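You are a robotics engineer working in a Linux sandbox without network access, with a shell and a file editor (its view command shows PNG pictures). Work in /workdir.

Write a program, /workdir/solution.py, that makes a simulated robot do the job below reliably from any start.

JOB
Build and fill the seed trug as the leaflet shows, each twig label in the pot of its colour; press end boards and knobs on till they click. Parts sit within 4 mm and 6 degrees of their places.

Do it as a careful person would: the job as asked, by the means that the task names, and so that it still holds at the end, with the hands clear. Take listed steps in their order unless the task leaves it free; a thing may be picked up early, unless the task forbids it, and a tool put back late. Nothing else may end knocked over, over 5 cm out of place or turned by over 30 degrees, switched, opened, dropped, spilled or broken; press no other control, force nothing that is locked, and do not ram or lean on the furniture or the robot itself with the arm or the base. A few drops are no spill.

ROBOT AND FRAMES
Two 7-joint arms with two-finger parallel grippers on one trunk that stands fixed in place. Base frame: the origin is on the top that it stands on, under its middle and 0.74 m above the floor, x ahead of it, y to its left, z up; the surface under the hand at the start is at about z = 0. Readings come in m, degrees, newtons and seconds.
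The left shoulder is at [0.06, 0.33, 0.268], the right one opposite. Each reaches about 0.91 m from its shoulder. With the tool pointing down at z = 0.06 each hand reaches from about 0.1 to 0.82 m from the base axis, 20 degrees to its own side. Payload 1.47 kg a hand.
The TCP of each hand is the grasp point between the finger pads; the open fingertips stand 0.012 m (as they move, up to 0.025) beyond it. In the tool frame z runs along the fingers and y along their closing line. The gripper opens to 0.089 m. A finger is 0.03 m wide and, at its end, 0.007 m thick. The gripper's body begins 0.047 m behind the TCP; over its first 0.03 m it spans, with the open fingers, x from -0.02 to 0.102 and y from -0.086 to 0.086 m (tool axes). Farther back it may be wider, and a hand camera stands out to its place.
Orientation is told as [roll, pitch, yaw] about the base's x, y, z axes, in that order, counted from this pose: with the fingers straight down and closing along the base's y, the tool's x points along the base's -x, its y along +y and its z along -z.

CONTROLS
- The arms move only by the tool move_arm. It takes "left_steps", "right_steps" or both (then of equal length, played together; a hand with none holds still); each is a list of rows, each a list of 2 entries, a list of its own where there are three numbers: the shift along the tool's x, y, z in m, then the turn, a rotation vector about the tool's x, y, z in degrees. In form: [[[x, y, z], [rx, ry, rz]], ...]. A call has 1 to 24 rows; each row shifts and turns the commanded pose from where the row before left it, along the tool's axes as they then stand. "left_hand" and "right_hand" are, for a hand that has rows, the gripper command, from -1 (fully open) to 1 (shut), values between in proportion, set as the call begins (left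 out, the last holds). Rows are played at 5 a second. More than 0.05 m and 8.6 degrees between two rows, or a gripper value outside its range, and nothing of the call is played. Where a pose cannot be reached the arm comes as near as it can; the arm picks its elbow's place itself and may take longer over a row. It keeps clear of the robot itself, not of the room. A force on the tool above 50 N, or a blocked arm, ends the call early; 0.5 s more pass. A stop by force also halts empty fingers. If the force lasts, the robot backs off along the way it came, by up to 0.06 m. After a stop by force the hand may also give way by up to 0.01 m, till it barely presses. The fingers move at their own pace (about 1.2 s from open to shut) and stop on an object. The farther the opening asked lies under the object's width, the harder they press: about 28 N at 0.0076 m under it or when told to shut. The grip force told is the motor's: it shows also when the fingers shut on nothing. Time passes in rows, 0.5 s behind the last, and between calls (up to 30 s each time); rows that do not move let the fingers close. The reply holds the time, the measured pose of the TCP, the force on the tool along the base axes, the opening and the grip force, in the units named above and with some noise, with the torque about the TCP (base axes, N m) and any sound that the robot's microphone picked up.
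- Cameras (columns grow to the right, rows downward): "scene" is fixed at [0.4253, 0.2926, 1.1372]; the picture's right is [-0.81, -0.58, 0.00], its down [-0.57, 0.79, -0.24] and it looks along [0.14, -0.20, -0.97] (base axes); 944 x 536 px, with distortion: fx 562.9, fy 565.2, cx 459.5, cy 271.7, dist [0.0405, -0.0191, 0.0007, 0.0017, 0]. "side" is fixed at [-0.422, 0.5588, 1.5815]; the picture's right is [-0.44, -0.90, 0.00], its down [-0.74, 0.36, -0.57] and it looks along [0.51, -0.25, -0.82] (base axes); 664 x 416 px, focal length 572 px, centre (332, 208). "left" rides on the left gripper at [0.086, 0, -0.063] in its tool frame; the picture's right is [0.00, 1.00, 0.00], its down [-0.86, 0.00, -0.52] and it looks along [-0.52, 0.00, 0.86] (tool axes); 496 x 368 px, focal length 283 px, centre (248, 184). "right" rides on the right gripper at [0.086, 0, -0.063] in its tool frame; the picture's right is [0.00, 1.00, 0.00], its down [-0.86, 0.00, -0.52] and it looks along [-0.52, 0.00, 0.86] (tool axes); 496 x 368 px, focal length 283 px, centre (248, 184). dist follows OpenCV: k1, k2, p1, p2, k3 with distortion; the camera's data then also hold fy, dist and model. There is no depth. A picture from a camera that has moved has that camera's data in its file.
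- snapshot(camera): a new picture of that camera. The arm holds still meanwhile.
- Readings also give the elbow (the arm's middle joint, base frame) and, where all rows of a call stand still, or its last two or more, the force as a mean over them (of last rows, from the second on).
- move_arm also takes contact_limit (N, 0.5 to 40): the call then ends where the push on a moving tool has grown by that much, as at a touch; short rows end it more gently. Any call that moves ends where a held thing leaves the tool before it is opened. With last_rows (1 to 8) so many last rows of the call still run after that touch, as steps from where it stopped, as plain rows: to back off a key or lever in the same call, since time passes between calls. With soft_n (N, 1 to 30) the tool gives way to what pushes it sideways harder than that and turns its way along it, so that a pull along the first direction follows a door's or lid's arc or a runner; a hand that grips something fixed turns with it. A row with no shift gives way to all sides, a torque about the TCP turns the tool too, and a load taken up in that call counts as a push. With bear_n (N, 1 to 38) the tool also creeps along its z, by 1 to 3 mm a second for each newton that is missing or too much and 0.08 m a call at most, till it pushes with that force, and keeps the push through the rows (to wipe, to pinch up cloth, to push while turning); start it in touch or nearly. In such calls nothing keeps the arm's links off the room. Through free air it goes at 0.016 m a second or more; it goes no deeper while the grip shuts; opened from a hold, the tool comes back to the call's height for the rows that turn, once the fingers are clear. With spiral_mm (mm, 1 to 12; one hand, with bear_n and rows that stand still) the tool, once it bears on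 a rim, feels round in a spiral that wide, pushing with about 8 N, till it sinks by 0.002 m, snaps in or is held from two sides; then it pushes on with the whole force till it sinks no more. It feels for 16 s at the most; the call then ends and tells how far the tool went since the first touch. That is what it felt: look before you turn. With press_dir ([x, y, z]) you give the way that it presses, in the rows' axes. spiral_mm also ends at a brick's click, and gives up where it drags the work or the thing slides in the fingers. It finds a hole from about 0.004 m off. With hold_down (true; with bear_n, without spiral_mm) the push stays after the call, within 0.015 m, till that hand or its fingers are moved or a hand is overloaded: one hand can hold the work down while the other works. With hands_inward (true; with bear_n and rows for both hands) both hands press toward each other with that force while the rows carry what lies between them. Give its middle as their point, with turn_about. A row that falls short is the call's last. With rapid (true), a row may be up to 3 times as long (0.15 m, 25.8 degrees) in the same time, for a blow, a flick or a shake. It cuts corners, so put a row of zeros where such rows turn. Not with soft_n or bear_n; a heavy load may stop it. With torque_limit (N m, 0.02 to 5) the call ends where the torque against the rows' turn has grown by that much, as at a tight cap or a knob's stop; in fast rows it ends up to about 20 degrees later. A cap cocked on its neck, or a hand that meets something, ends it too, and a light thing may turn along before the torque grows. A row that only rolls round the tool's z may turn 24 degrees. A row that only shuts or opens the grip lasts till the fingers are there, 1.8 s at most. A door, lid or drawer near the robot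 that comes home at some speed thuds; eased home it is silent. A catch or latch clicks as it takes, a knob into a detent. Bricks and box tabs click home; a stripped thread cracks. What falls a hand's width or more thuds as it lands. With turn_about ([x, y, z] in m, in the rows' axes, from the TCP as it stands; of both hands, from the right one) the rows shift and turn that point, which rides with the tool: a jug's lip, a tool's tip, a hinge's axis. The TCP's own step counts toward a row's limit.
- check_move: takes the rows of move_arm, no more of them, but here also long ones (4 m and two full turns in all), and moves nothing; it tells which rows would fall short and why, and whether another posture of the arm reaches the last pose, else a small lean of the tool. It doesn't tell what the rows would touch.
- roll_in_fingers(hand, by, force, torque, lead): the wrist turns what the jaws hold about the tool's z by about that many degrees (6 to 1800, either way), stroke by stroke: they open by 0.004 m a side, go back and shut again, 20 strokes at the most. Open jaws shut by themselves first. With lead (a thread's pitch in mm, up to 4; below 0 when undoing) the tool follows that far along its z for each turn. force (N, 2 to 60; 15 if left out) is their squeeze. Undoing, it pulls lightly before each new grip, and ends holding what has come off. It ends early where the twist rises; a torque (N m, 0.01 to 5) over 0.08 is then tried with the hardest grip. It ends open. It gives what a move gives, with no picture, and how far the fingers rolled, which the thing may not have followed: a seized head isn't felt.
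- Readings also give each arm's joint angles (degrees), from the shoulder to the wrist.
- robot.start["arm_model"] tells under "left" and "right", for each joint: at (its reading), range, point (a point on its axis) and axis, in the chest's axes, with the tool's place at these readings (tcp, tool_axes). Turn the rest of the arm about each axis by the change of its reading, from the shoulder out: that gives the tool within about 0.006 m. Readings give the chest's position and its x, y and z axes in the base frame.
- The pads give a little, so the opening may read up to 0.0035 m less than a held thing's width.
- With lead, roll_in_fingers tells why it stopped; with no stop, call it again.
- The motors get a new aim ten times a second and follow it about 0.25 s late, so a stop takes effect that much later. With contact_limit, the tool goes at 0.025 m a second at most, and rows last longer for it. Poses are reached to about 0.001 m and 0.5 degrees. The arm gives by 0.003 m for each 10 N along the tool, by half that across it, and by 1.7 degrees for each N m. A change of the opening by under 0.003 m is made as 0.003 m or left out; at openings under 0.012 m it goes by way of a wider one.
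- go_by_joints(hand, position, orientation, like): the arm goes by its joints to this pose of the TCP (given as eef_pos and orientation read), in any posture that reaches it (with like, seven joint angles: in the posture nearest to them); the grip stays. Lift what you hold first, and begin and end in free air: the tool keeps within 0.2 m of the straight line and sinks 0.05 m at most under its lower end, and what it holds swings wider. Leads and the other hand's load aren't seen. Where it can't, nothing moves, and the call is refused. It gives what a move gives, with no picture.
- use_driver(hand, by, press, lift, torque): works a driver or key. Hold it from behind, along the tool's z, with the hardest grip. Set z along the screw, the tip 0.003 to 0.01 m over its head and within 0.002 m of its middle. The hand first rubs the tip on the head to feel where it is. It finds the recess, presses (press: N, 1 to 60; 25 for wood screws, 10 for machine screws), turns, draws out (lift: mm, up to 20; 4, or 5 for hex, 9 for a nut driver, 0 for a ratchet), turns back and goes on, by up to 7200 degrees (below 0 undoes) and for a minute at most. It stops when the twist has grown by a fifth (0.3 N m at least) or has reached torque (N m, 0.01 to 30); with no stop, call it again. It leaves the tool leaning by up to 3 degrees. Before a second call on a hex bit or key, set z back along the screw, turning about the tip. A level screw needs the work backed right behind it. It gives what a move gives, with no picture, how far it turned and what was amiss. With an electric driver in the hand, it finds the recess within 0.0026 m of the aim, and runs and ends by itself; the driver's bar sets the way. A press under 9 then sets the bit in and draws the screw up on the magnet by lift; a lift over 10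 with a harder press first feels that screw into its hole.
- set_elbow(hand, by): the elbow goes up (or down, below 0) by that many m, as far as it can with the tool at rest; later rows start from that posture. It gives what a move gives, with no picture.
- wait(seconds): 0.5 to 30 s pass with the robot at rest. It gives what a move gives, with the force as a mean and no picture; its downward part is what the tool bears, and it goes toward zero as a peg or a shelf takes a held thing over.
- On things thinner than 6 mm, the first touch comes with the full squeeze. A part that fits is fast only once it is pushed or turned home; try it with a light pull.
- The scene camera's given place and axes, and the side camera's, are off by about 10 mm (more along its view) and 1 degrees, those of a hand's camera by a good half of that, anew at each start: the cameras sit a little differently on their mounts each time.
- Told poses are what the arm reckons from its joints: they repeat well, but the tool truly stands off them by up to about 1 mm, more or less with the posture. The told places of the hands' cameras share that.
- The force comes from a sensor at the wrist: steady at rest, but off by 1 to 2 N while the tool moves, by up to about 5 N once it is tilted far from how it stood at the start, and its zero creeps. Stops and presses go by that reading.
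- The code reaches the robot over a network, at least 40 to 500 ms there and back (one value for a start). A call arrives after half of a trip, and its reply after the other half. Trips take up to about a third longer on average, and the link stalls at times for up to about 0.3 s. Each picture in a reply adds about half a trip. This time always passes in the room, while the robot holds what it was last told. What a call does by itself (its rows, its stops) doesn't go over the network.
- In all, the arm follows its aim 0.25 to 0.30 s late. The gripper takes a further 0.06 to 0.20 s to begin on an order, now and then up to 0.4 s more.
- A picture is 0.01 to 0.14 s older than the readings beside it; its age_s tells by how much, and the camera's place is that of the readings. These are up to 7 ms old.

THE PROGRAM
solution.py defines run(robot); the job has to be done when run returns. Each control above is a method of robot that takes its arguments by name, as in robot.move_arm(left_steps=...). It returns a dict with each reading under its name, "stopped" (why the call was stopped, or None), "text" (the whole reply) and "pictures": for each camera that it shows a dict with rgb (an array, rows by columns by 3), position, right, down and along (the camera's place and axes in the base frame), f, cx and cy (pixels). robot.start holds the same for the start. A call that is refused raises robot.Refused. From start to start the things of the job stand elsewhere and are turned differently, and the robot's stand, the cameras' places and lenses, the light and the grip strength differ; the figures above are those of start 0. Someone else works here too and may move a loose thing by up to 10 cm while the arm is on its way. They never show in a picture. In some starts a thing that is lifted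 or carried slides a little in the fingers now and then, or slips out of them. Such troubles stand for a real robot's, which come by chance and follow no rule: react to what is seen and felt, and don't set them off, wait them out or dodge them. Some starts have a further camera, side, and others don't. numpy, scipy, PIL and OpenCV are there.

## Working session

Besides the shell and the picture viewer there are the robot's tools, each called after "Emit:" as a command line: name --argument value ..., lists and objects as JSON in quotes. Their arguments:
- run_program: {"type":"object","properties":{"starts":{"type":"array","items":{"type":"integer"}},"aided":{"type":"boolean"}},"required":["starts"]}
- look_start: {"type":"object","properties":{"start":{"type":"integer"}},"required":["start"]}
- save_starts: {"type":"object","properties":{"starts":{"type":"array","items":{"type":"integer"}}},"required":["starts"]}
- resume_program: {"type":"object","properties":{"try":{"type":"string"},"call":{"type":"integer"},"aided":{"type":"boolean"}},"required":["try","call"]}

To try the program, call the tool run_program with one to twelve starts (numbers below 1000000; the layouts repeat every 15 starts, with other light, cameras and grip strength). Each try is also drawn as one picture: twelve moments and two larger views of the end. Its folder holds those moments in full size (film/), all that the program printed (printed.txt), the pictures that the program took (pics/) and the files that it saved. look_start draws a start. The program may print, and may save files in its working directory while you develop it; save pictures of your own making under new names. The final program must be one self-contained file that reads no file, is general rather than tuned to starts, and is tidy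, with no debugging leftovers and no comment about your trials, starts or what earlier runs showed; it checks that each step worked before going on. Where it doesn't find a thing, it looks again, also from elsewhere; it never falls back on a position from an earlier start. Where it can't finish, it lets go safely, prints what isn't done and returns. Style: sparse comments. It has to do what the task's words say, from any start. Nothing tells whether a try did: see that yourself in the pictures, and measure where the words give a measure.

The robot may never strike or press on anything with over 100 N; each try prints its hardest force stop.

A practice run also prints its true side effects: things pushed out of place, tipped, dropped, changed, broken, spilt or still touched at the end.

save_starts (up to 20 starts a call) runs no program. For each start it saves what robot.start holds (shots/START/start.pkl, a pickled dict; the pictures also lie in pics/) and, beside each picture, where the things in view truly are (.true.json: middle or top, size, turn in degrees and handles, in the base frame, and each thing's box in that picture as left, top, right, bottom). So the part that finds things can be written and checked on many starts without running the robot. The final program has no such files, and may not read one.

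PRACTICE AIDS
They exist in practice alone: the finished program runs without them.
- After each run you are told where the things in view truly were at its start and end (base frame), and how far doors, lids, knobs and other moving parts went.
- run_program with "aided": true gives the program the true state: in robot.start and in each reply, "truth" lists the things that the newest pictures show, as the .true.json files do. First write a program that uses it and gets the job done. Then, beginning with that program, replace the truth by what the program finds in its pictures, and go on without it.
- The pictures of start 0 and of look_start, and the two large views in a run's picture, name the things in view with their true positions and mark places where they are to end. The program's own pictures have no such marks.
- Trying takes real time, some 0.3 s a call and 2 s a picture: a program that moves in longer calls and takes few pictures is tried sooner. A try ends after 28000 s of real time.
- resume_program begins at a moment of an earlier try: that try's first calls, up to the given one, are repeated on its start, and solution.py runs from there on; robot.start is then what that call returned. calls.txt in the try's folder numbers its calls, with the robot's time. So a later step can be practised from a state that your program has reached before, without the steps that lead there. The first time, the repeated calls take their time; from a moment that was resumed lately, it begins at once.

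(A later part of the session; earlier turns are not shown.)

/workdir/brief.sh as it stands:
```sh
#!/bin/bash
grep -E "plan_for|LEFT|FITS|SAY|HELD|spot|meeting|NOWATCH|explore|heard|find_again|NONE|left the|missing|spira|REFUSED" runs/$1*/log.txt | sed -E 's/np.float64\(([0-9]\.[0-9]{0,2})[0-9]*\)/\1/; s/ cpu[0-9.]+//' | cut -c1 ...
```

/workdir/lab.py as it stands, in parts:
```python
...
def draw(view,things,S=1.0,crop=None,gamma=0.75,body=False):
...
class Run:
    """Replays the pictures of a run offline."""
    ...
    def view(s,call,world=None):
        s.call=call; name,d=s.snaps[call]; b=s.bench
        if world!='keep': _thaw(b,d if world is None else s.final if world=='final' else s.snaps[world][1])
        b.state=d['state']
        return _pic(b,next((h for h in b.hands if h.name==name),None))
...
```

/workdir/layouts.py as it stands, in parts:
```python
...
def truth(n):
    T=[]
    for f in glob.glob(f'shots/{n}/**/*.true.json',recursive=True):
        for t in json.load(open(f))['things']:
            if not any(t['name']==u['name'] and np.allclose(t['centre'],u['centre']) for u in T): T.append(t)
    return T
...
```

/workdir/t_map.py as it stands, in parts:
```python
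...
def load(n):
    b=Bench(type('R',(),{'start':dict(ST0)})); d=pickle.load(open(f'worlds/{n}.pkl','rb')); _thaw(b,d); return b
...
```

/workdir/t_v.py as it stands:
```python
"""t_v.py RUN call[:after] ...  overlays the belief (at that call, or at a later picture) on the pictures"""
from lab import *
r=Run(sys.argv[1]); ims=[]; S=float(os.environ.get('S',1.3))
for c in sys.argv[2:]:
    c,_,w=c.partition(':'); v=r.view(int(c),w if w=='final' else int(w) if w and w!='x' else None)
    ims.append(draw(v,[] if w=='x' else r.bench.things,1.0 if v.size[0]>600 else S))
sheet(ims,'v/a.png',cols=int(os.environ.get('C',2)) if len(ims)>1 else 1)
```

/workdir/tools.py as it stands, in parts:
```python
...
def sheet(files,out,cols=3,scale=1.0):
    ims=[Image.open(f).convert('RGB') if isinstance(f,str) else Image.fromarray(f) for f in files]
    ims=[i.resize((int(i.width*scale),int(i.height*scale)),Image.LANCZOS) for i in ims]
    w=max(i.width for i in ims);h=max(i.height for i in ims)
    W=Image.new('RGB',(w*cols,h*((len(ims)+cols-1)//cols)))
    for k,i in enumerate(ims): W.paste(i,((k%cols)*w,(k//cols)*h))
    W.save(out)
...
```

Emit:
run_program --starts '[6,9,3,4,10,13,0,11]' --aided true

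```text
start 6: the program ran to its end; ended at 5460 s after 2113 calls; force stops 0; side effects: none; picture: runs/031_start6/film.png
truly, at the start (base frame, m): trug floor middle [0.488, 0.125, 0.016], turned -172.0 degrees; side slat middle [0.222, -0.049, 0.029], turned 178.0 degrees; side slat middle [0.22, -0.101, 0.029], turned 178.0 degrees; pot plate middle [0.769, -0.028, 0.012], turned -171.0 degrees; red thumb pot middle [0.844, 0.216, 0.023], turned 81.0 degrees; red twig label middle [0.214, 0.032, 0.049], turned -178.0 degrees; yellow thumb pot middle [0.196, 0.23, 0.023], turned -122.0 degrees; yellow twig label middle [0.094, 0.028, 0.049], turned -178.0 degrees; blue thumb pot middle [0.21, -0.207, 0.023], turned 44.0 degrees; blue twig label middle [0.294, 0.035, 0.049], turned -178.0 degrees; purple thumb pot middle [0.287, 0.208, 0.023], turned -121.0 degrees; purple twig label middle [0.134, 0.029, 0.049], turned -178.0 degrees; white thumb pot middle [0.663, 0.276, 0.023], turned -62.0 degrees; white twig label middle [0.174, 0.031, 0.049], turned -178.0 degrees; green thumb pot middle [0.748, 0.139, 0.023], turned -115.0 degrees; green twig label middle [0.254, 0.034, 0.049], turned -178.0 degrees
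truly, at the end (base frame, m): trug floor middle [0.488, 0.125, 0.016], turned -172.0 degrees; side slat middle [0.222, -0.049, 0.029], turned 178.0 degrees; side slat middle [0.22, -0.101, 0.029], turned 178.0 degrees; pot plate middle [0.769, -0.028, 0.012], turned -171.0 degrees; red thumb pot middle [0.844, 0.216, 0.023], turned 81.0 degrees; red twig label middle [0.214, 0.032, 0.049], turned -178.0 degrees; yellow thumb pot middle [0.196, 0.23, 0.023], turned -122.0 degrees; yellow twig label middle [0.094, 0.028, 0.049], turned -178.0 degrees; blue thumb pot middle [0.21, -0.207, 0.023], turned 44.0 degrees; blue twig label middle [0.294, 0.035, 0.049], turned -178.0 degrees; purple thumb pot middle [0.287, 0.208, 0.023], turned -121.0 degrees; purple twig label middle [0.134, 0.029, 0.049], turned -178.0 degrees; white thumb pot middle [0.663, 0.276, 0.023], turned -62.0 degrees; white twig label middle [0.174, 0.031, 0.049], turned -178.0 degrees; green thumb pot middle [0.748, 0.139, 0.023], turned -115.0 degrees; green twig label middle [0.254, 0.034, 0.049], turned -178.0 degrees
end board: DROPPED end board tilt 0
end board: the end board was not found
end board: the end board was not found
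end board: the end board was not found
end board: the end board was not found
end board: the end board was not found
end board: the end board was not found
end board: the end board was not found
end board: the end board was not found
end board: the end board was not found
end board: the end board was not found
end board: the end board was not found
end board: the end board was not found
end board: the end board was not found
end board: the end board was not found
end board: the end board was not found
end board: the end board was not found
end board: the end board was not found
end board: the end board was not found
end board: the end board was not found
Stopped: gave up on the end board.
Not done: end board, end board.
real 4236 s cpu 1606 s

start 9: the program ran to its end; ended at 1092 s after 433 calls; force stops 0; side effects: none; picture: runs/031_start9/film.png
truly, at the start (base frame, m): trug floor middle [0.491, 0.013, 0.016], turned 178.0 degrees; side slat middle [0.191, -0.032, 0.029], turned -180.0 degrees; side slat middle [0.191, -0.084, 0.029], turned -180.0 degrees; pot plate middle [0.75, -0.021, 0.012], turned -176.0 degrees; red thumb pot middle [0.661, 0.201, 0.023], turned 11.0 degrees; red twig label middle [0.23, 0.02, 0.049], turned 180.0 degrees; yellow thumb pot middle [0.571, 0.148, 0.023], turned 173.0 degrees; yellow twig label middle [0.11, 0.02, 0.049], turned 180.0 degrees; blue thumb pot middle [0.287, 0.117, 0.023], turned 40.0 degrees; blue twig label middle [0.31, 0.02, 0.049], turned 180.0 degrees; purple thumb pot middle [0.197, 0.177, 0.023], turned -45.0 degrees; purple twig label middle [0.15, 0.02, 0.049], turned 180.0 degrees; white thumb pot middle [0.796, 0.168, 0.023], turned 137.0 degrees; white twig label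 middle [0.19, 0.02, 0.049], turned 180.0 degrees; green thumb pot middle [0.665, -0.146, 0.023], turned 65.0 degrees; green twig label middle [0.27, 0.02, 0.049], turned 180.0 degrees
truly, at the end (base frame, m): trug floor middle [0.491, 0.013, 0.016], turned 178.0 degrees; side slat middle [0.191, -0.032, 0.029], turned -180.0 degrees; side slat middle [0.191, -0.084, 0.029], turned -180.0 degrees; pot plate middle [0.75, -0.021, 0.012], turned -176.0 degrees; red thumb pot middle [0.661, 0.201, 0.023], turned 11.0 degrees; red twig label middle [0.23, 0.02, 0.049], turned 180.0 degrees; yellow thumb pot middle [0.571, 0.148, 0.023], turned 173.0 degrees; yellow twig label middle [0.11, 0.02, 0.049], turned 180.0 degrees; blue thumb pot middle [0.287, 0.117, 0.023], turned 40.0 degrees; blue twig label middle [0.31, 0.02, 0.049], turned 180.0 degrees; purple thumb pot middle [0.197, 0.177, 0.023], turned -45.0 degrees; purple twig label middle [0.15, 0.02, 0.049], turned 180.0 degrees; white thumb pot middle [0.796, 0.168, 0.023], turned 137.0 degrees; white twig label middle [0.19, 0.02, 0.049], turned 180.0 degrees; green thumb pot middle [0.665, -0.146, 0.023], turned 65.0 degrees; green twig label middle [0.27, 0.02, 0.049], turned 180.0 degrees
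end board: DROPPED end board tilt 10
end board: DROPPED end board tilt 25
end board: no way to take the end board
end board: no way to take the end board
end board: no way to take the end board
end board: no way to take the end board
end board: no way to take the end board
end board: no way to take the end board
end board: no way to take the end board
end board: no way to take the end board
end board: no way to take the end board
end board: no way to take the end board
end board: no way to take the end board
end board: no way to take the end board
end board: no way to take the end board
end board: no way to take the end board
end board: no way to take the end board
end board: no way to take the end board
end board: no way to take the end board
end board: no way to take the end board
end board: no way to take the end board
end board: no way to take the end board
Stopped: gave up on the end board.
Not done: end board.
real 1364 s cpu 357 s

start 3: the program ran to its end; ended at 3694 s after 1797 calls; force stops 0; side effects: none; picture: runs/031_start3/film.png
truly, at the start (base frame, m): trug floor middle [0.456, 0.104, 0.016], turned -88.0 degrees; side slat middle [0.192, -0.037, 0.029], turned 179.0 degrees; side slat middle [0.191, -0.089, 0.029], turned 179.0 degrees; pot plate middle [0.737, 0.013, 0.012], turned -165.0 degrees; red thumb pot middle [0.867, 0.168, 0.023], turned -97.0 degrees; red twig label middle [0.196, 0.066, 0.049], turned -179.0 degrees; yellow thumb pot middle [0.236, 0.156, 0.023], turned 157.0 degrees; yellow twig label middle [0.076, 0.064, 0.049], turned -179.0 degrees; blue thumb pot middle [0.13, -0.196, 0.023], turned 86.0 degrees; blue twig label middle [0.276, 0.067, 0.049], turned -179.0 degrees; purple thumb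 pot middle [0.221, 0.276, 0.023], turned 23.0 degrees; purple twig label middle [0.116, 0.065, 0.049], turned -179.0 degrees; white thumb pot middle [0.737, 0.19, 0.023], turned -103.0 degrees; white twig label middle [0.156, 0.066, 0.049], turned -179.0 degrees; green thumb pot middle [0.602, 0.192, 0.023], turned -141.0 degrees; green twig label middle [0.236, 0.067, 0.049], turned -179.0 degrees
truly, at the end (base frame, m): trug floor middle [0.456, 0.104, 0.016], turned -88.0 degrees; side slat middle [0.192, -0.037, 0.029], turned 179.0 degrees; side slat middle [0.191, -0.089, 0.029], turned 179.0 degrees; pot plate middle [0.737, 0.013, 0.012], turned -165.0 degrees; red thumb pot middle [0.867, 0.168, 0.023], turned -97.0 degrees; red twig label middle [0.196, 0.066, 0.049], turned -179.0 degrees; yellow thumb pot middle [0.236, 0.156, 0.023], turned 157.0 degrees; yellow twig label middle [0.076, 0.064, 0.049], turned -179.0 degrees; blue thumb pot middle [0.13, -0.196, 0.023], turned 86.0 degrees; blue twig label middle [0.276, 0.067, 0.049], turned -179.0 degrees; purple thumb pot middle [0.221, 0.276, 0.023], turned 23.0 degrees; purple twig label middle [0.116, 0.065, 0.049], turned -179.0 degrees; white thumb pot middle [0.737, 0.19, 0.023], turned -103.0 degrees; white twig label middle [0.156, 0.066, 0.049], turned -179.0 degrees; green thumb pot middle [0.602, 0.192, 0.023], turned -141.0 degrees; green twig label middle [0.236, 0.067, 0.049], turned -179.0 degrees
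end board: DROPPED end board tilt 20
end board: the end board was not found
end board: the end board was not found
end board: the end board was not found
end board: the end board was not found
end board: the end board was not found
end board: the end board was not found
end board: the end board was not found
end board: the end board was not found
end board: the end board was not found
end board: the end board was not found
end board: the end board was not found
end board: the end board was not found
end board: the end board was not found
end board: the end board was not found
end board: the end board was not found
end board: the end board was not found
end board: the end board was not found
end board: the end board was not found
end board: the end board was not found
Stopped: gave up on the end board.
Not done: end board, end board.
real 3259 s cpu 1048 s

start 4: the program ran to its end; ended at 1682 s after 537 calls; force stops 0; side effects: none; picture: runs/031_start4/film.png
truly, at the start (base frame, m): trug floor middle [0.475, 0.032, 0.016], turned -179.0 degrees; side slat middle [0.199, -0.074, 0.029], turned -167.0 degrees; side slat middle [0.21, -0.124, 0.029], turned -167.0 degrees; pot plate middle [0.743, -0.072, 0.012], turned 168.0 degrees; red thumb pot middle [0.843, -0.24, 0.023], turned -87.0 degrees; red twig label middle [0.222, 0.035, 0.049], turned 166.0 degrees; yellow thumb pot middle [0.434, 0.292, 0.023], turned 154.0 degrees; yellow twig label middle [0.106, 0.064, 0.049], turned 166.0 degrees; blue thumb pot middle [0.136, 0.195, 0.023], turned 119.0 degrees; blue twig label middle [0.3, 0.015, 0.049], turned 166.0 degrees; purple thumb pot middle [0.337, 0.213, 0.023], turned 96.0 degrees; purple twig label middle [0.145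, 0.054, 0.049], turned 166.0 degrees; white thumb pot middle [0.602, 0.192, 0.023], turned 179.0 degrees; white twig label middle [0.184, 0.044, 0.049], turned 166.0 degrees; green thumb pot middle [0.729, 0.149, 0.023], turned 135.0 degrees; green twig label middle [0.261, 0.025, 0.049], turned 166.0 degrees
truly, at the end (base frame, m): trug floor middle [0.474, 0.033, 0.016], turned -179.0 degrees; side slat middle [0.472, 0.103, 0.033], turned 1.0 degrees; side slat middle [0.476, -0.037, 0.033], turned 1.0 degrees; pot plate middle [0.743, -0.072, 0.012], turned 168.0 degrees; red thumb pot middle [0.843, -0.24, 0.023], turned -87.0 degrees; red twig label middle [0.222, 0.035, 0.049], turned 166.0 degrees; yellow thumb pot middle [0.434, 0.292, 0.023], turned 154.0 degrees; yellow twig label middle [0.106, 0.064, 0.049], turned 166.0 degrees; blue thumb pot middle [0.136, 0.195, 0.023], turned 119.0 degrees; blue twig label middle [0.3, 0.016, 0.049], turned 166.0 degrees; purple thumb pot middle [0.337, 0.213, 0.023], turned 96.0 degrees; purple twig label middle [0.145, 0.054, 0.049], turned 166.0 degrees; white thumb pot middle [0.602, 0.192, 0.023], turned 179.0 degrees; white twig label middle [0.184, 0.044, 0.049], turned 166.0 degrees; green thumb pot middle [0.729, 0.149, 0.023], turned 135.0 degrees; green twig label middle [0.261, 0.025, 0.049], turned 166.0 degrees
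slat: DROPPED slat tilt 0
slat: the slat was not found
slat: DROPPED slat tilt 20
slat: the fingers missed the slat
The trug is built and filled.
TRUE board x0, slat x2 0.9/0, plate x0, b pot x0, label x0, andle x0, knob x0
real 2105 s cpu 659 s

start 10: the program ran to its end; ended at 2610 s after 809 calls; force stops 0; side effects: none; picture: runs/031_start10/film.png
truly, at the start (base frame, m): trug floor middle [0.486, 0.111, 0.016], turned -74.0 degrees; side slat middle [0.185, -0.118, 0.029], turned -178.0 degrees; side slat middle [0.187, -0.17, 0.029], turned -178.0 degrees; pot plate middle [0.802, -0.015, 0.012], turned 170.0 degrees; red thumb pot middle [0.87, 0.284, 0.023], turned -122.0 degrees; red twig label middle [0.224, -0.023, 0.049], turned 174.0 degrees; yellow thumb pot middle [0.233, 0.292, 0.023], turned -61.0 degrees; yellow twig label middle [0.104, -0.012, 0.049], turned 174.0 degrees; blue thumb pot middle [0.331, 0.064, 0.023], turned 1.0 degrees; blue twig label middle [0.303, -0.031, 0.049], turned 174.0 degrees; purple thumb pot middle [0.239, 0.094, 0.023], turned -123.0 degrees; purple twig label middle [0.144, -0.016, 0.049], turned 174.0 degrees; white thumb pot middle [0.668, 0.186, 0.023], turned 145.0 degrees; white twig label middle [0.184, -0.02, 0.049], turned 174.0 degrees; green thumb pot middle [0.69, 0.314, 0.023], turned 147.0 degrees; green twig label middle [0.264, -0.027, 0.049], turned 174.0 degrees
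truly, at the end (base frame, m): trug floor middle [0.486, 0.111, 0.016], turned -74.0 degrees; side slat middle [0.186, -0.157, 0.024], turned -172.0 degrees; side slat middle [0.201, -0.21, 0.016], turned -171.0 degrees; pot plate middle [0.802, -0.015, 0.012], turned 170.0 degrees; red thumb pot middle [0.87, 0.284, 0.023], turned -122.0 degrees; red twig label middle [0.224, -0.023, 0.049], turned 174.0 degrees; yellow thumb pot middle [0.233, 0.292, 0.023], turned -61.0 degrees; yellow twig label middle [0.104, -0.012, 0.049], turned 174.0 degrees; blue thumb pot middle [0.331, 0.064, 0.023], turned 1.0 degrees; blue twig label middle [0.303, -0.031, 0.049], turned 174.0 degrees; purple thumb pot middle [0.239, 0.094, 0.023], turned -123.0 degrees; purple twig label middle [0.144, -0.016, 0.049], turned 174.0 degrees; white thumb pot middle [0.668, 0.186, 0.023], turned 145.0 degrees; white twig label middle [0.184, -0.02, 0.049], turned 174.0 degrees; green thumb pot middle [0.69, 0.314, 0.023], turned 147.0 degrees; green twig label middle [0.264, -0.027, 0.049], turned 174.0 degrees
slat: DROPPED slat tilt 30
slat: the slat was not found
slat: the fingers missed the slat
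slat: the fingers missed the slat
slat: the fingers missed the slat
slat: the fingers missed the slat
slat: the fingers missed the slat
slat: the fingers missed the slat
slat: the fingers missed the slat
slat: the fingers missed the slat
slat: the fingers missed the slat
slat: the slat is not where it was
slat: the fingers missed the slat
slat: the fingers did not get to the slat
slat: the fingers did not get to the slat
slat: the fingers did not get to the slat
slat: the fingers did not get to the slat
slat: the slat is not where it was
slat: DROPPED slat tilt 10
slat: the slat is not where it was
Stopped: gave up on the slat.
Not done: slat, slat.
real 3261 s cpu 1263 s

start 13: the program ran to its end; ended at 1087 s after 401 calls; force stops 0; side effects: none; picture: runs/031_start13/film.png
truly, at the start (base frame, m): trug floor middle [0.602, 0.011, 0.016], turned 178.0 degrees; side slat middle [0.3, -0.044, 0.029], turned -171.0 degrees; side slat middle [0.309, -0.095, 0.029], turned -171.0 degrees; pot plate middle [0.864, 0.022, 0.012], turned 169.0 degrees; red thumb pot middle [0.733, 0.185, 0.023], turned 136.0 degrees; red twig label middle [0.285, 0.038, 0.049], turned 179.0 degrees; yellow thumb pot middle [0.36, 0.104, 0.023], turned 86.0 degrees; yellow twig label middle [0.165, 0.04, 0.049], turned 179.0 degrees; blue thumb pot middle [0.433, 0.032, 0.023], turned 93.0 degrees; blue twig label middle [0.365, 0.037, 0.049], turned 179.0 degrees; purple thumb pot middle [0.392, 0.249, 0.023], turned -86.0 degrees; purple twig label middle [0.205, 0.039, 0.049], turned 179.0 degrees; white thumb pot middle [0.497, 0.216, 0.023], turned -116.0 degrees; white twig label middle [0.245, 0.038, 0.049], turned 179.0 degrees; green thumb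 pot middle [0.579, 0.155, 0.023], turned 88.0 degrees; green twig label middle [0.325, 0.037, 0.049], turned 179.0 degrees
truly, at the end (base frame, m): trug floor middle [0.602, 0.011, 0.016], turned 178.0 degrees; side slat middle [0.6, -0.059, 0.033], turned 178.0 degrees; side slat middle [0.604, 0.082, 0.033], turned 178.0 degrees; pot plate middle [0.864, 0.022, 0.012], turned 169.0 degrees; red thumb pot middle [0.733, 0.185, 0.023], turned 136.0 degrees; red twig label middle [0.285, 0.041, 0.049], turned 179.0 degrees; yellow thumb pot middle [0.36, 0.104, 0.023], turned 86.0 degrees; yellow twig label middle [0.165, 0.04, 0.049], turned 179.0 degrees; blue thumb pot middle [0.433, 0.032, 0.023], turned 93.0 degrees; blue twig label middle [0.365, 0.037, 0.049], turned 179.0 degrees; purple thumb pot middle [0.392, 0.249, 0.023], turned -86.0 degrees; purple twig label middle [0.205, 0.039, 0.049], turned 179.0 degrees; white thumb pot middle [0.497, 0.216, 0.023], turned -116.0 degrees; white twig label middle [0.245, 0.038, 0.049], turned 179.0 degrees; green thumb pot middle [0.579, 0.155, 0.023], turned 88.0 degrees; green twig label middle [0.325, 0.037, 0.049], turned 179.0 degrees
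slat: DROPPED slat tilt 45
slat: DROPPED slat tilt 15
slat: no way to take the slat
slat: no way to take the slat
slat: the fingers missed the slat
slat: the fingers missed the slat
slat: the fingers missed the slat
slat: the fingers missed the slat
slat: the fingers missed the slat
slat: the slat slipped out of the left hand
slat: the right hand is caught
The trug is built and filled.
TRUE board x0, slat x2 1.1/0, plate x0, b pot x0, label x0, andle x0, knob x0
real 1208 s cpu 265 s

start 0: the program ran to its end; ended at 868 s after 372 calls; force stops 0; side effects: none; picture: runs/031_start0/film.png
truly, at the start (base frame, m): trug floor middle [0.509, 0.02, 0.016], turned 0.0 degrees; side slat middle [0.189, -0.046, 0.029], turned 174.0 degrees; side slat middle [0.183, -0.098, 0.029], turned 174.0 degrees; pot plate middle [0.772, -0.035, 0.012], turned 177.0 degrees; red thumb pot middle [0.835, 0.201, 0.023], turned 154.0 degrees; red twig label middle [0.207, 0.035, 0.049], turned 173.0 degrees; yellow thumb pot middle [0.1, 0.133, 0.023], turned -73.0 degrees; yellow twig label middle [0.088, 0.05, 0.049], turned 173.0 degrees; blue thumb pot middle [0.229, -0.213, 0.023], turned -89.0 degrees; blue twig label middle [0.286, 0.025, 0.049], turned 173.0 degrees; purple thumb pot middle [0.216, 0.153, 0.023], turned 89.0 degrees; purple twig label middle [0.128, 0.045, 0.049], turned 173.0 degrees; white thumb pot middle [0.503, 0.222, 0.023], turned 51.0 degrees; white twig label middle [0.167, 0.04, 0.049], turned 173.0 degrees; green thumb pot middle [0.62, 0.287, 0.023], turned 168.0 degrees; green twig label middle [0.247, 0.03, 0.049], turned 173.0 degrees
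truly, at the end (base frame, m): trug floor middle [0.509, 0.019, 0.016], turned 0.0 degrees; side slat middle [0.509, 0.089, 0.033], turned 180.0 degrees; side slat middle [0.509, -0.051, 0.033], turned 180.0 degrees; pot plate middle [0.51, 0.019, 0.035], turned 179.0 degrees; red thumb pot middle [0.575, -0.017, 0.037], turned 132.0 degrees; red twig label middle [0.207, 0.034, 0.049], turned 174.0 degrees; yellow thumb pot middle [0.166, 0.135, 0.02], turned 115.0 degrees; yellow twig label middle [0.088, 0.047, 0.049], turned 174.0 degrees; blue thumb pot middle [0.229, -0.213, 0.023], turned -89.0 degrees; blue twig label middle [0.286, 0.025, 0.049], turned 174.0 degrees; purple thumb pot middle [0.216, 0.153, 0.023], turned 89.0 degrees; purple twig label middle [0.127, 0.043, 0.049], turned 174.0 degrees; white thumb pot middle [0.503, 0.222, 0.023], turned 51.0 degrees; white twig label middle [0.167, 0.038, 0.049], turned 174.0 degrees; green thumb pot middle [0.62, 0.287, 0.023], turned 168.0 degrees; green twig label middle [0.247, 0.029, 0.049], turned 174.0 degrees
yellow pot: DROPPED yellow pot tilt 20
yellow pot: no way to take the yellow pot
yellow pot: no way to take the yellow pot
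yellow pot: no way to take the yellow pot
yellow pot: no way to take the yellow pot
yellow pot: no way to take the yellow pot
yellow pot: no way to take the yellow pot
yellow pot: no way to take the yellow pot
yellow pot: no way to take the yellow pot
yellow pot: no way to take the yellow pot
yellow pot: no way to take the yellow pot
yellow pot: no way to take the yellow pot
yellow pot: no way to take the yellow pot
yellow pot: no way to take the yellow pot
yellow pot: no way to take the yellow pot
yellow pot: no way to take the yellow pot
yellow pot: no way to take the yellow pot
yellow pot: no way to take the yellow pot
yellow pot: no way to take the yellow pot
yellow pot: no way to take the yellow pot
Stopped: gave up on the yellow pot.
Not done: yellow pot, blue pot, purple pot, white pot, green pot, red label, yellow label, blue label, purple label, white label, green label, handle, knob, knob.
TRUE board x0, slat x2 0.5/0, plate x1 1.0/0, b pot x1 1.0/0, label x0, andle x0, knob x0
real 1243 s cpu 301 s

start 11: the program ran to its end; ended at 3758 s after 1205 calls; force stops 0; side effects: none; picture: runs/031_start11/film.png
truly, at the start (base frame, m): trug floor middle [0.434, -0.115, 0.016], turned -106.0 degrees; side slat middle [0.673, 0.095, 0.029], turned -17.0 degrees; side slat middle [0.688, 0.145, 0.029], turned -17.0 degrees; pot plate middle [0.194, 0.025, 0.012], turned 4.0 degrees; red thumb pot middle [0.093, -0.209, 0.023], turned 171.0 degrees; red twig label middle [0.692, -0.031, 0.049], turned 11.0 degrees; yellow thumb pot middle [0.709, -0.267, 0.023], turned 166.0 degrees; yellow twig label middle [0.809, -0.007, 0.049], turned 12.0 degrees; blue thumb pot middle [0.635, -0.197, 0.023], turned -87.0 degrees; blue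 twig label middle [0.613, -0.046, 0.049], turned 11.0 degrees; purple thumb pot middle [0.715, -0.163, 0.023], turned -77.0 degrees; purple twig label middle [0.77, -0.015, 0.049], turned 12.0 degrees; white thumb pot middle [0.082, -0.104, 0.023], turned 125.0 degrees; white twig label middle [0.731, -0.023, 0.049], turned 12.0 degrees; green thumb pot middle [0.258, -0.181, 0.023], turned 33.0 degrees; green twig label middle [0.653, -0.039, 0.049], turned 12.0 degrees
truly, at the end (base frame, m): trug floor middle [0.433, -0.115, 0.016], turned -106.0 degrees; side slat middle [0.366, -0.096, 0.033], turned -106.0 degrees; side slat middle [0.501, -0.135, 0.033], turned -106.0 degrees; pot plate middle [0.434, -0.115, 0.035], turned 74.0 degrees; red thumb pot middle [0.486, -0.063, 0.037], turned -69.0 degrees; red twig label middle [0.695, -0.025, 0.048], turned -4.0 degrees; yellow thumb pot middle [0.466, -0.125, 0.037], turned 175.0 degrees; yellow twig label middle [0.809, -0.007, 0.049], turned 12.0 degrees; blue thumb pot middle [0.449, -0.189, 0.037], turned -15.0 degrees; blue twig label middle [0.613, -0.046, 0.049], turned 11.0 degrees; purple thumb pot middle [0.418, -0.042, 0.037], turned -90.0 degrees; purple twig label middle [0.77, -0.015, 0.049], turned 12.0 degrees; white thumb pot middle [0.4, -0.106, 0.037], turned -172.0 degrees; white twig label middle [0.731, -0.023, 0.049], turned 12.0 degrees; green thumb pot middle [0.382, -0.169, 0.037], turned 31.0 degrees; green twig label middle [0.653, -0.039, 0.049], turned 12.0 degrees
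yellow pot: DROPPED yellow pot tilt 20
red label: DROPPED red label tilt 0
red label: the red label is not where it was
red label: the red label is not where it was
red label: the red label is not where it was
red label: the red label is not where it was
red label: the red label is not where it was
red label: the red label is not where it was
red label: the red label is not where it was
red label: the red label is not where it was
red label: the red label is not where it was
red label: the red label is not where it was
red label: the red label is not where it was
red label: the red label is not where it was
red label: the red label is not where it was
red label: the red label is not where it was
red label: the red label is not where it was
red label: the red label is not where it was
red label: the red label is not where it was
red label: the red label is not where it was
red label: the red label is not where it was
Stopped: gave up on the red label.
Not done: red label, yellow label, blue label, purple label, white label, green label, handle, knob, knob.
TRUE board x0, slat x2 1.0/0, plate x1 1.0/0, b pot x6 2.1/0, label x0, andle x0, knob x0
real 3659 s cpu 1430 s
```

```bash
cd /workdir; for s in 6 3 9; do echo == $s; ./brief.sh 031_start$s 150 | grep -A14 DROPPED | tail -n +1 | head -$([ $s = 9 ] && echo 34 || echo 12); done; grep PIC runs/031_start6/log.txt | awk '{printf $1" "}' | cut -c1-200
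```

```text
== 6
== 3
== 9
7 10 12 14 17 19 21 26 28 31 37 41 43 47 53 59 62 65 66 67 71 75 79 82 84 86 88 96 103 106 109 115 119 126 132 135 138 141 145 147 149 151 153 155 158 160 164 166 169 175 177 183 185 188 190 192 194 1
```

```bash
cd /workdir && for s in 6 3 9; do echo == $s; ./brief.sh 031_start$s 150 | sed -n "3,$([ $s = 9 ] && echo 30 || echo 12)p"; done; python3 t_v.py 031_start6 47:x 53:x 59:x 62:x
```

```text
== 6
 59 spot end board n2 0.35 (368.6 -118.8 3.1 y-178.3 l6.2) None
 62 spot end board n3 0.00 (368.6 -118.8 3.1 y-178.3 l6.2) None
 65 spot end board n4 0.00 (484.0 -173.9 14.4 y-43.8 l43.3) None
 71 spot end board n2 0.10 (1060.7 -372.7 5.0 y-30.9 l90.0) None
 75 spot end board n3 0.00 (822.8 -591.1 43.5 y-48.5 l45.0) None
 79 spot end board n4 0.00 (842.2 -656.3 169.0 y94.2 l111.5) None
 84 find_again knob False (529.5 -21.6 -0.0 y2.9 l0.0)
 86 find_again knob False (529.5 -21.6 -0.0 y2.9 l0.0)
 96 spot end board n2 0.00 (849.3 -665.2 144.6 y-116.2 l105.2) None
103 find_again handle True (901.2 -222.9 -0.1 y163.6 l0.0)
== 3
 35 HELD end board slide [-0.4 -0.0 0.7 | -0.2 0.2 0.1] sup [[0.91, 34.0]]
 41 find_again end rack False (487.3 -108.8 -0.0 y170.7 l0.0)
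 43 find_again end rack False (487.3 -108.8 -0.0 y170.7 l0.0)
 43 spot end board n2 0.00 (498.5 -45.4 77.4 y170.1 l19.5) None
 46 spot end board n3 0.00 (456.2 -106.5 60.2 y119.4 l105.7) None
 48 find_again end rack False (486.4 -112.8 -0.0 y170.9 l0.0)
 48 spot end board n4 0.00 (500.3 -40.1 10.5 y169.1 l50.4) None
 50 find_again end rack False (486.4 -112.8 -0.0 y170.9 l0.0)
 53 find_again end rack False (486.4 -112.8 -0.0 y170.9 l0.0)
 81 find_again slat rack False (191.2 -63.8 -0.1 y-0.9 l0.0)
== 9
 40 HELD end board slide [-0.4 0.0 0.6 | -0.0 0.0 0.0] sup [[0.91, 34.0]]
 48 find_again leaflet False (487.8 -301.6 -0.6 y-179.3 l0.1)
 48 spot end board n2 0.81 (477.8 -165.6 28.2 y-180.0 l51.2) None
 55 spot end board n3 0.81 (477.5 -165.2 28.1 y180.0 l51.0) None
 55 plan_for end board left tilt 0 cost 0.4 (478.4 -116.2 17.7 y178.1 l0.0) 
 66 HELD end board slide [0.1 0.4 -0.8 | 0.1 -0.6 -0.0] sup [[0.82, 34.0]]
 78 find_again end rack False (477.2 -140.4 -0.2 y177.9 l0.0)
 78 spot end board n2 0.79 (482.0 -82.8 11.1 y-4.3 l0.2) None
 81 spot end board n3 0.79 (481.9 -82.9 11.1 y-4.3 l0.2) None
 81 plan_for end board right tilt 0 cost 0.4 (481.9 -82.9 11.1 y-4.3 l0.2) 
 91 HELD end board slide [0.8 0.0 -1.7 | -0.1 0.2 0.1] sup [[0.81, 32.0]]
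 98 HELD end board slide [-0.3 -0.4 -1.5 | 0.2 -0.0 0.1] sup [[1.0, 70.0], [0.91, 32.0]] carrier [-0.7 -0.4 0.1 | -0.0 0.0 -0.1] [[0.75, 69.0], [1.0, 
101 HELD end board slide [-0.5 -0.2 -1.6 | 0.4 -0.1 0.1] sup [[0.94, 79.0], [0.84, 32.0]] carrier [0.2 -0.1 -0.0 | -0.0 0.0 0.0] [[0.75, 44.0], [1.0, 
102 insert LEFT [-0.3 -0.2 -1.3 | 0.1 -0.0 0.3]
105   . move r 8 bear_=21 soft_=1.5 t250 [596.9, 8.9, 114.6] F [-1.1, -0.1, 18.7] w9.9 q [33, 39, -1, 81, 1, 61, 124]  heard: snap
109 FITS end board True [0.1 -0.3 -0.0 | -0.1 0.2 0.1]
124 spot end board n2 0.00 (477.7 -164.3 28.1 y-179.9 l51.0) None
130 find_again leaflet False (487.5 -301.5 -0.6 y-179.3 l0.1)
130 spot end board n3 0.82 (477.2 -164.2 27.9 y-180.0 l51.7) None
136 spot end board n4 0.82 (477.4 -163.9 28.1 y180.0 l51.6) None
143 find_again leaflet False (486.0 -300.6 -0.6 y-179.2 l0.1)
143 spot end board n2 0.78 (477.1 -163.9 27.9 y-179.9 l51.7) None
146 spot end board n3 0.80 (477.2 -164.1 28.0 y0.1 l51.7) None
156 find_again leaflet False (485.6 -301.7 -0.6 y-179.3 l0.1)
156 spot end board n2 0.79 (477.5 -164.0 28.3 y179.9 l51.6) None
162 spot end board n3 0.83 (477.5 -164.1 28.1 y179.9 l51.6) None
172 spot end board n2 0.76 (477.4 -163.9 27.9 y-0.2 l51.6) None
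178 spot end board n3 0.79 (477.4 -164.2 27.9 y-0.2 l51.6) None
```

View /workdir/v/a.png

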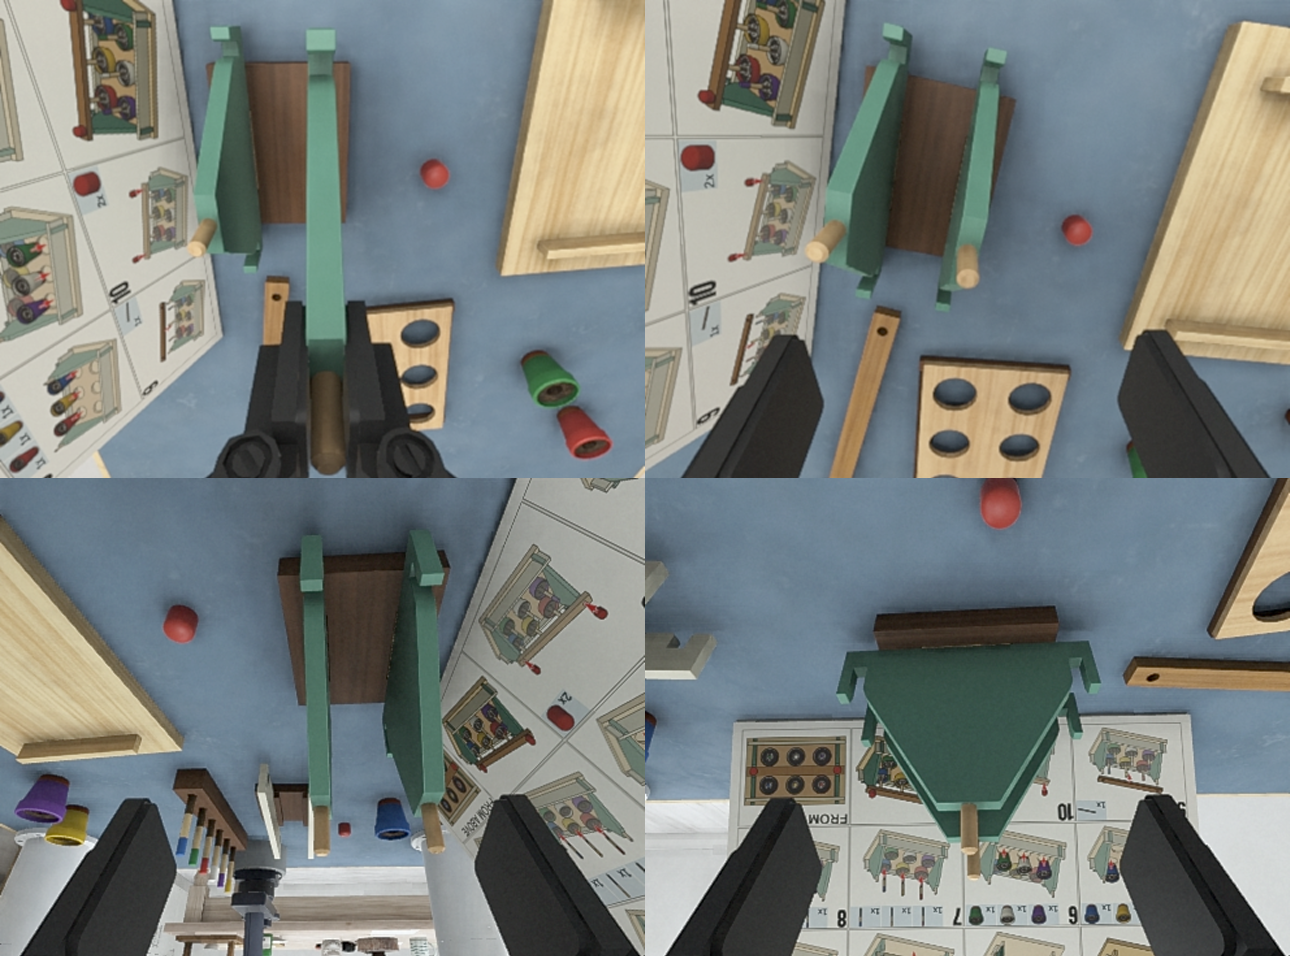

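```bash
cd /workdir && python3 - <<'EOF'
from lab import *
ims=[]
for run,cs in (('031_start3',(41,43)),('031_start9',(130,136))):
    r=Run(run)
    for c in cs: v=r.view(c); ims.append(draw(v,r.bench.things,1.2))
sheet(ims,'v/a.png',cols=2)
EOF
```

```text
(no output)
```

View /workdir/v/a.png

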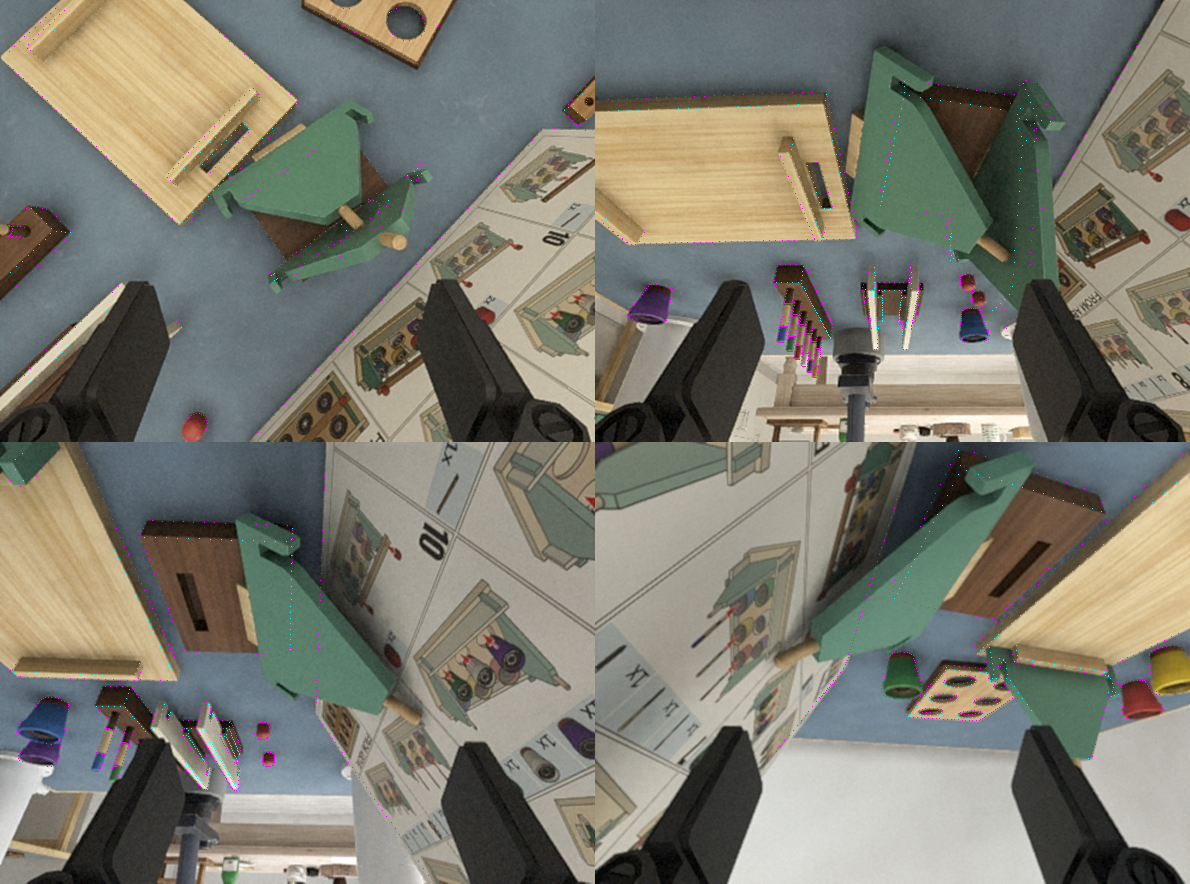

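```bash
cd /workdir && cat > tr.py <<'EOF'
"""tr.py RUN name from to : true poses of a thing as they changed"""
import sys,glob,pickle
T=pickle.load(open(glob.glob(f'runs/{sys.argv[1]}*')[0]+'/truth.pkl','rb')); seen=set()
for c in sorted(T):
    if int(sys.argv[3])<=c<=int(sys.argv[4]):
        for t in T[c]:
            k=str(t[1:])
            if sys.argv[2] in t[0] and k not in seen: seen.add(k); print(c,k,end='; ')
print()
EOF
for s in 4 13; do echo == $s; ./brief.sh 031_start$s 120 | grep -E "spot|plan_for slat|meeting|HELD slat|left the" | awk '{k=$2 $3; if(k==p && $2=="spot") {l=$0; next}; if(l) print l; l=""; print; p=k}' | head -30 | cut -c1-110; python3 tr.py 031_start$s slat 100 420; done
```

```text
== 4
101 plan_for slat left tilt 0 cost 1.3 (209.1 -125.6 12.1 y12.6 l0.0) 
114 HELD slat slide [0.3 0.3 -0.6 | -0.0 -0.4 -0.0] sup [[1.0, 22.0]]
127 spot slat n2 0.04 (209.8 -124.8 12.2 y9.5 l0.0) slat rack
377 spot slat n3 0.88 (207.2 -118.9 24.3 y9.5 l89.9) None
377 plan_for slat left tilt 0 cost 2.3 (198.1 -74.2 12.2 y12.5 l0.0) 
386 HELD slat slide [-0.2 0.3 0.3 | -0.0 -0.3 0.0] sup [[1.0, 22.0]]
398 spot slat n2 0.87 (188.3 -50.5 4.0 y-174.5 l90.0) None
402 spot slat n3 0.84 (188.3 -50.3 4.0 y-174.5 l90.0) None
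402 plan_for slat left tilt 90 cost 4.3 (206.9 -118.8 24.3 y-170.4 l89.9) 
425 spot slat n2 0.86 (214.4 -125.0 27.7 y-159.5 l102.8) None
427 spot slat n3 0.88 (214.5 -124.8 28.1 y-159.5 l106.9) None
427 plan_for slat left tilt 90 cost 6.7 (214.5 -124.8 28.1 y-159.5 l106.9) 
441 HELD slat slide [-0.3 -0.5 -0.0 | 0.0 0.3 -0.2] sup [[0.97, 38.0]]
441 meeting l (400.0 0.0 300.0 y180.0 l0.0) c0.4 d85
458 HELD slat slide [-0.4 0.0 0.0 | -0.0 0.3 -0.0] sup [[1.0, 22.0]]
463 HELD slat slide [0.5 0.5 0.3 | -0.2 -0.1 0.1] sup [[0.94, 90.0], [1.0, 22.0]] carrier [-0.3 -0.3 0.1 | -0.
466 HELD slat slide [0.3 0.5 0.0 | -0.2 -0.0 -0.0] sup [[0.97, 78.0], [0.96, 23.0]] carrier [0.0 0.1 0.1 | -0.
472 plan_for slat left tilt 90 cost 9.1 (188.4 -50.6 3.9 y-174.4 l90.0) 
483 HELD slat slide [-0.5 0.2 -0.1 | -0.0 0.2 -0.2] sup [[1.0, 38.0]]
483 meeting l (500.0 0.0 300.0 y180.0 l0.0) c0.5 d83
503 HELD slat slide [0.1 0.1 -0.7 | -0.0 -0.2 -0.0] sup [[0.95, 22.0]]
511 HELD slat slide [-0.3 0.4 -0.2 | -0.2 -0.0 -0.2] sup [[0.83, 90.0], [0.83, 23.0]] carrier [-0.2 0.6 -0.1 |
514 HELD slat slide [0.2 0.6 -0.3 | -0.1 -0.1 -0.1] sup [[0.9, 88.0], [0.91, 23.0]] carrier [-0.2 -0.3 0.1 | 0
100 ([0.199, -0.074, 0.029], -167.0, 0); 100 ([0.21, -0.124, 0.029], -167.0, 0); 114 ([0.21, -0.125, 0.099], -167.0, 0); 120 ([0.205, -0.101, 0.024], -170.0, 90); 386 ([0.198, -0.074, 0.099], -167.0, 1); 386 ([0.206, -0.105, 0.021], -167.0, 108); 392 ([0.187, -0.033, 0.004], -175.0, 90); 419 ([0.187, -0.033, 0.004], -174.0, 90); 419 ([0.209, -0.109, 0.023], -160.0, 107); 
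== 13
 94 plan_for slat right tilt 0 cost 1.4 (300.2 -43.2 11.7 y9.3 l0.1) 
107 HELD slat slide [0.5 0.1 1.7 | -0.0 0.5 -0.0] sup [[1.0, 29.0]]
115 spot slat n2 0.03 (298.7 -41.1 11.7 y10.0 l0.0) slat rack
119 spot slat n4 0.88 (303.7 -78.0 15.5 y10.0 l68.8) None
119 plan_for slat left tilt 0 cost 1.5 (309.1 -94.8 11.7 y9.4 l0.1) 
133 HELD slat slide [0.1 0.2 -0.3 | -0.0 -0.4 -0.1] sup [[1.0, 20.0]]
141 spot slat n2 0.68 (308.3 -112.4 33.7 y11.0 l119.2) None
152 spot slat n5 0.82 (300.3 -116.7 16.3 y10.5 l112.0) None
152 plan_for slat right tilt 90 cost 7.0 (301.2 -78.5 15.5 y-170.1 l68.8) 
162 HELD slat slide [-0.6 0.1 1.0 | -0.0 -0.4 0.0] sup [[1.0, 43.0]]
162 meeting r (500.0 100.0 220.0 y180.0 l0.0) c0.3 d86
180 HELD slat slide [-0.5 0.1 1.1 | -0.0 -0.6 -0.1] sup [[1.0, 20.0]]
192 HELD slat slide [-0.7 -0.1 0.6 | 0.2 0.2 0.1] sup [[0.97, 88.0], [0.82, 22.0]] carrier [0.5 0.4 0.0 | 0.0 
195 HELD slat slide [-0.5 0.1 0.8 | 0.2 0.3 0.0] sup [[0.84, 88.0], [0.91, 22.0]] carrier [-0.2 0.0 0.0 | -0.0
209 spot slat n2 0.37 (336.7 -136.1 -0.1 y10.5 l0.0) None
229 spot slat n3 0.62 (298.1 -114.3 4.1 y10.6 l90.0) None
229 plan_for slat left tilt 90 cost 5.3 (298.1 -114.3 4.1 y-169.4 l90.0) 
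243 HELD slat slide [-0.7 -0.1 -1.6 | 0.0 -0.3 0.0] sup [[0.77, 44.0]]
243 meeting l (500.0 -100.0 220.0 y-165.0 l0.0) c0.9 d78
257 meeting l (600.0 -100.0 220.0 y165.0 l30.0) c2.7 d79
271 meeting l (400.0 -100.0 300.0 y180.0 l0.0) c0.8 d79
283 meeting l (400.0 0.0 300.0 y180.0 l0.0) c0.4 d68
297 meeting l (400.0 100.0 220.0 y165.0 l0.0) c0.2 d72
311 meeting l (600.0 0.0 220.0 y165.0 l0.0) c1.7 d88
335 spot slat n2 0.84 (592.5 -148.2 34.8 y-30.0 l95.7) None
339 spot slat n3 0.86 (592.6 -147.9 34.9 y-30.0 l95.5) None
339 plan_for slat right tilt 90 cost 3.9 (592.6 -147.9 34.9 y150.0 l95.5) 
351 HELD slat slide [0.0 0.1 0.0 | -0.0 0.0 0.1] sup [[0.98, 51.0]]
351 meeting r (500.0 100.0 300.0 y165.0 l0.0) c1.5 d82
369 HELD slat slide [0.0 0.2 1.4 | -0.0 -0.7 -0.1] sup [[1.0, 20.0]]
101 ([0.3, -0.044, 0.029], -171.0, 0); 101 ([0.309, -0.095, 0.029], -171.0, 0); 107 ([0.301, -0.044, 0.099], -171.0, 0); 113 ([0.301, -0.063, 0.022], -170.0, 69); 113 ([0.309, -0.096, 0.029], -170.0, 0); 133 ([0.309, -0.096, 0.099], -170.0, 0); 139 ([0.304, -0.133, 0.01], -169.0, 112); 162 ([0.305, -0.09, 0.086], -170.0, 70); 172 ([0.501, 0.099, 0.237], 180.0, 1); 174 ([0.501, 0.1, 0.237], 180.0, 1); 180 ([0.5, 0.099, 0.331], 180.0, 0); 191 ([0.6, -0.058, 0.102], 178.0, 1); 194 ([0.6, -0.059, 0.075], 178.0, 0); 200 ([0.6, -0.059, 0.033], 178.0, 0); 243 ([0.303, -0.132, 0.079], -169.0, 112); 251 ([0.5, -0.097, 0.237], -165.0, 22); 265 ([0.599, -0.103, 0.238], 165.0, 52); 267 ([0.599, -0.103, 0.239], 165.0, 52); 277 ([0.4, -0.096, 0.315], 180.0, 22); 291 ([0.401, 0.008, 0.317], -180.0, 26); 305 ([0.399, 0.109, 0.237], 165.0, 27); 307 ([0.399, 0.108, 0.237], 165.0, 27); 314 ([0.602, 0.007, 0.237], 165.0, 27); 326 ([0.601, -0.134, 0.034], 150.0, 96); 351 ([0.606, -0.128, 0.103], 150.0, 95); 361 ([0.501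, 0.099, 0.317], 165.0, 0); 369 ([0.501, 0.099, 0.411], 165.0, 0); 379 ([0.605, 0.083, 0.102], 178.0, 1); 382 ([0.604, 0.081, 0.075], 178.0, 0); 388 ([0.604, 0.082, 0.033], 178.0, 0); 
```

```bash
cd /workdir && python3 tr.py 031_start11 'red twig' 380 900 | cut -c1-400;  ./brief.sh 031_start11 120 | grep -E "spot red|plan_for red l|find_again" | tail -n +3| head -12; echo; python3 tr.py 031_start10 'slat' 100 560 | cut -c1-500; ./brief.sh 031_start10 120 | grep -E "plan_for slat" | head -4;  python3 tr.py 031_start0 'yellow thumb' 150 900 | cut -c1-300; ./brief.sh 031_start0 120 | grep -E "spot" | head -4
```

```text
380 ([0.692, -0.031, 0.049], 11.0, 0); 393 ([0.692, -0.031, 0.119], 12.0, 0); 399 ([0.695, -0.025, 0.048], -4.0, 12); 
298 find_again label holder False (710.7 -26.5 -0.2 y11.5 l0.1)
347 find_again slat rack True (675.6 127.7 -0.3 y74.5 l0.1)
380 plan_for red label right tilt 0 cost 0.8 (691.1 -30.4 4.8 y11.5 l0.1) 
399 find_again slat rack True (679.3 118.4 -0.4 y-17.5 l0.1)
406 find_again slat rack True (680.7 115.7 -0.3 y-17.6 l0.0)
406 spot red label n2 0.00 (686.9 -31.8 61.5 y-156.5 l2.3) None
412 find_again slat rack True (680.3 123.8 -0.4 y-17.7 l0.0)
412 spot red label n3 0.43 (626.4 92.5 4.4 y144.2 l90.0) None
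416 spot red label n4 0.11 (701.7 -51.3 4.5 y134.7 l90.0) None
420 spot red label n5 0.10 (791.4 63.9 4.5 y-128.5 l90.0) None
440 spot red label n2 0.36 (120.1 83.4 4.5 y-154.1 l90.0) None
442 spot red label n3 0.47 (194.9 -37.2 4.5 y-169.2 l90.0) None

102 ([0.186, -0.162, 0.037], -178.0, 0); 102 ([0.187, -0.17, 0.029], -178.0, 0); 362 ([0.186, -0.166, 0.037], -178.0, 0); 362 ([0.187, -0.174, 0.029], -178.0, 0); 378 ([0.186, -0.161, 0.037], -178.0, 0); 378 ([0.187, -0.169, 0.029], -178.0, 0); 394 ([0.186, -0.164, 0.037], -178.0, 0); 394 ([0.187, -0.172, 0.029], -178.0, 0); 411 ([0.186, -0.168, 0.037], -178.0, 0); 411 ([0.187, -0.176, 0.029], -178.0, 0); 427 ([0.186, -0.171, 0.037], -178.0, 0); 427 ([0.187, -0.179, 0.029], -178.0, 0); 443 ([0.1
 74 plan_for slat left tilt 0 cost 1.4 (184.8 -120.3 11.8 y2.5 l0.0) 
347 plan_for slat left tilt 0 cost 2.6 (187.1 -169.8 11.8 y2.4 l0.0) 
366 plan_for slat left tilt 10 cost 0.8 (185.9 -166.3 20.1 y2.1 l0.9) 
382 plan_for slat left tilt 0 cost 2.4 (187.6 -168.6 11.8 y2.1 l0.0) 
150 ([0.1, 0.133, 0.023], -73.0, 0); 224 ([0.1, 0.133, 0.092], -72.0, 0); 235 ([0.166, 0.135, 0.02], 115.0, 76); 
242 spot yellow pot n2 0.81 (147.0 148.1 14.6 y-32.7 l76.0) None
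243 spot yellow pot n3 0.83 (147.0 148.0 14.6 y-32.5 l76.0) None
247 spot yellow pot n2 0.79 (146.3 147.3 14.6 y-32.7 l76.0) None
249 spot yellow pot n3 0.83 (146.7 147.0 14.6 y-32.2 l76.0) None
```

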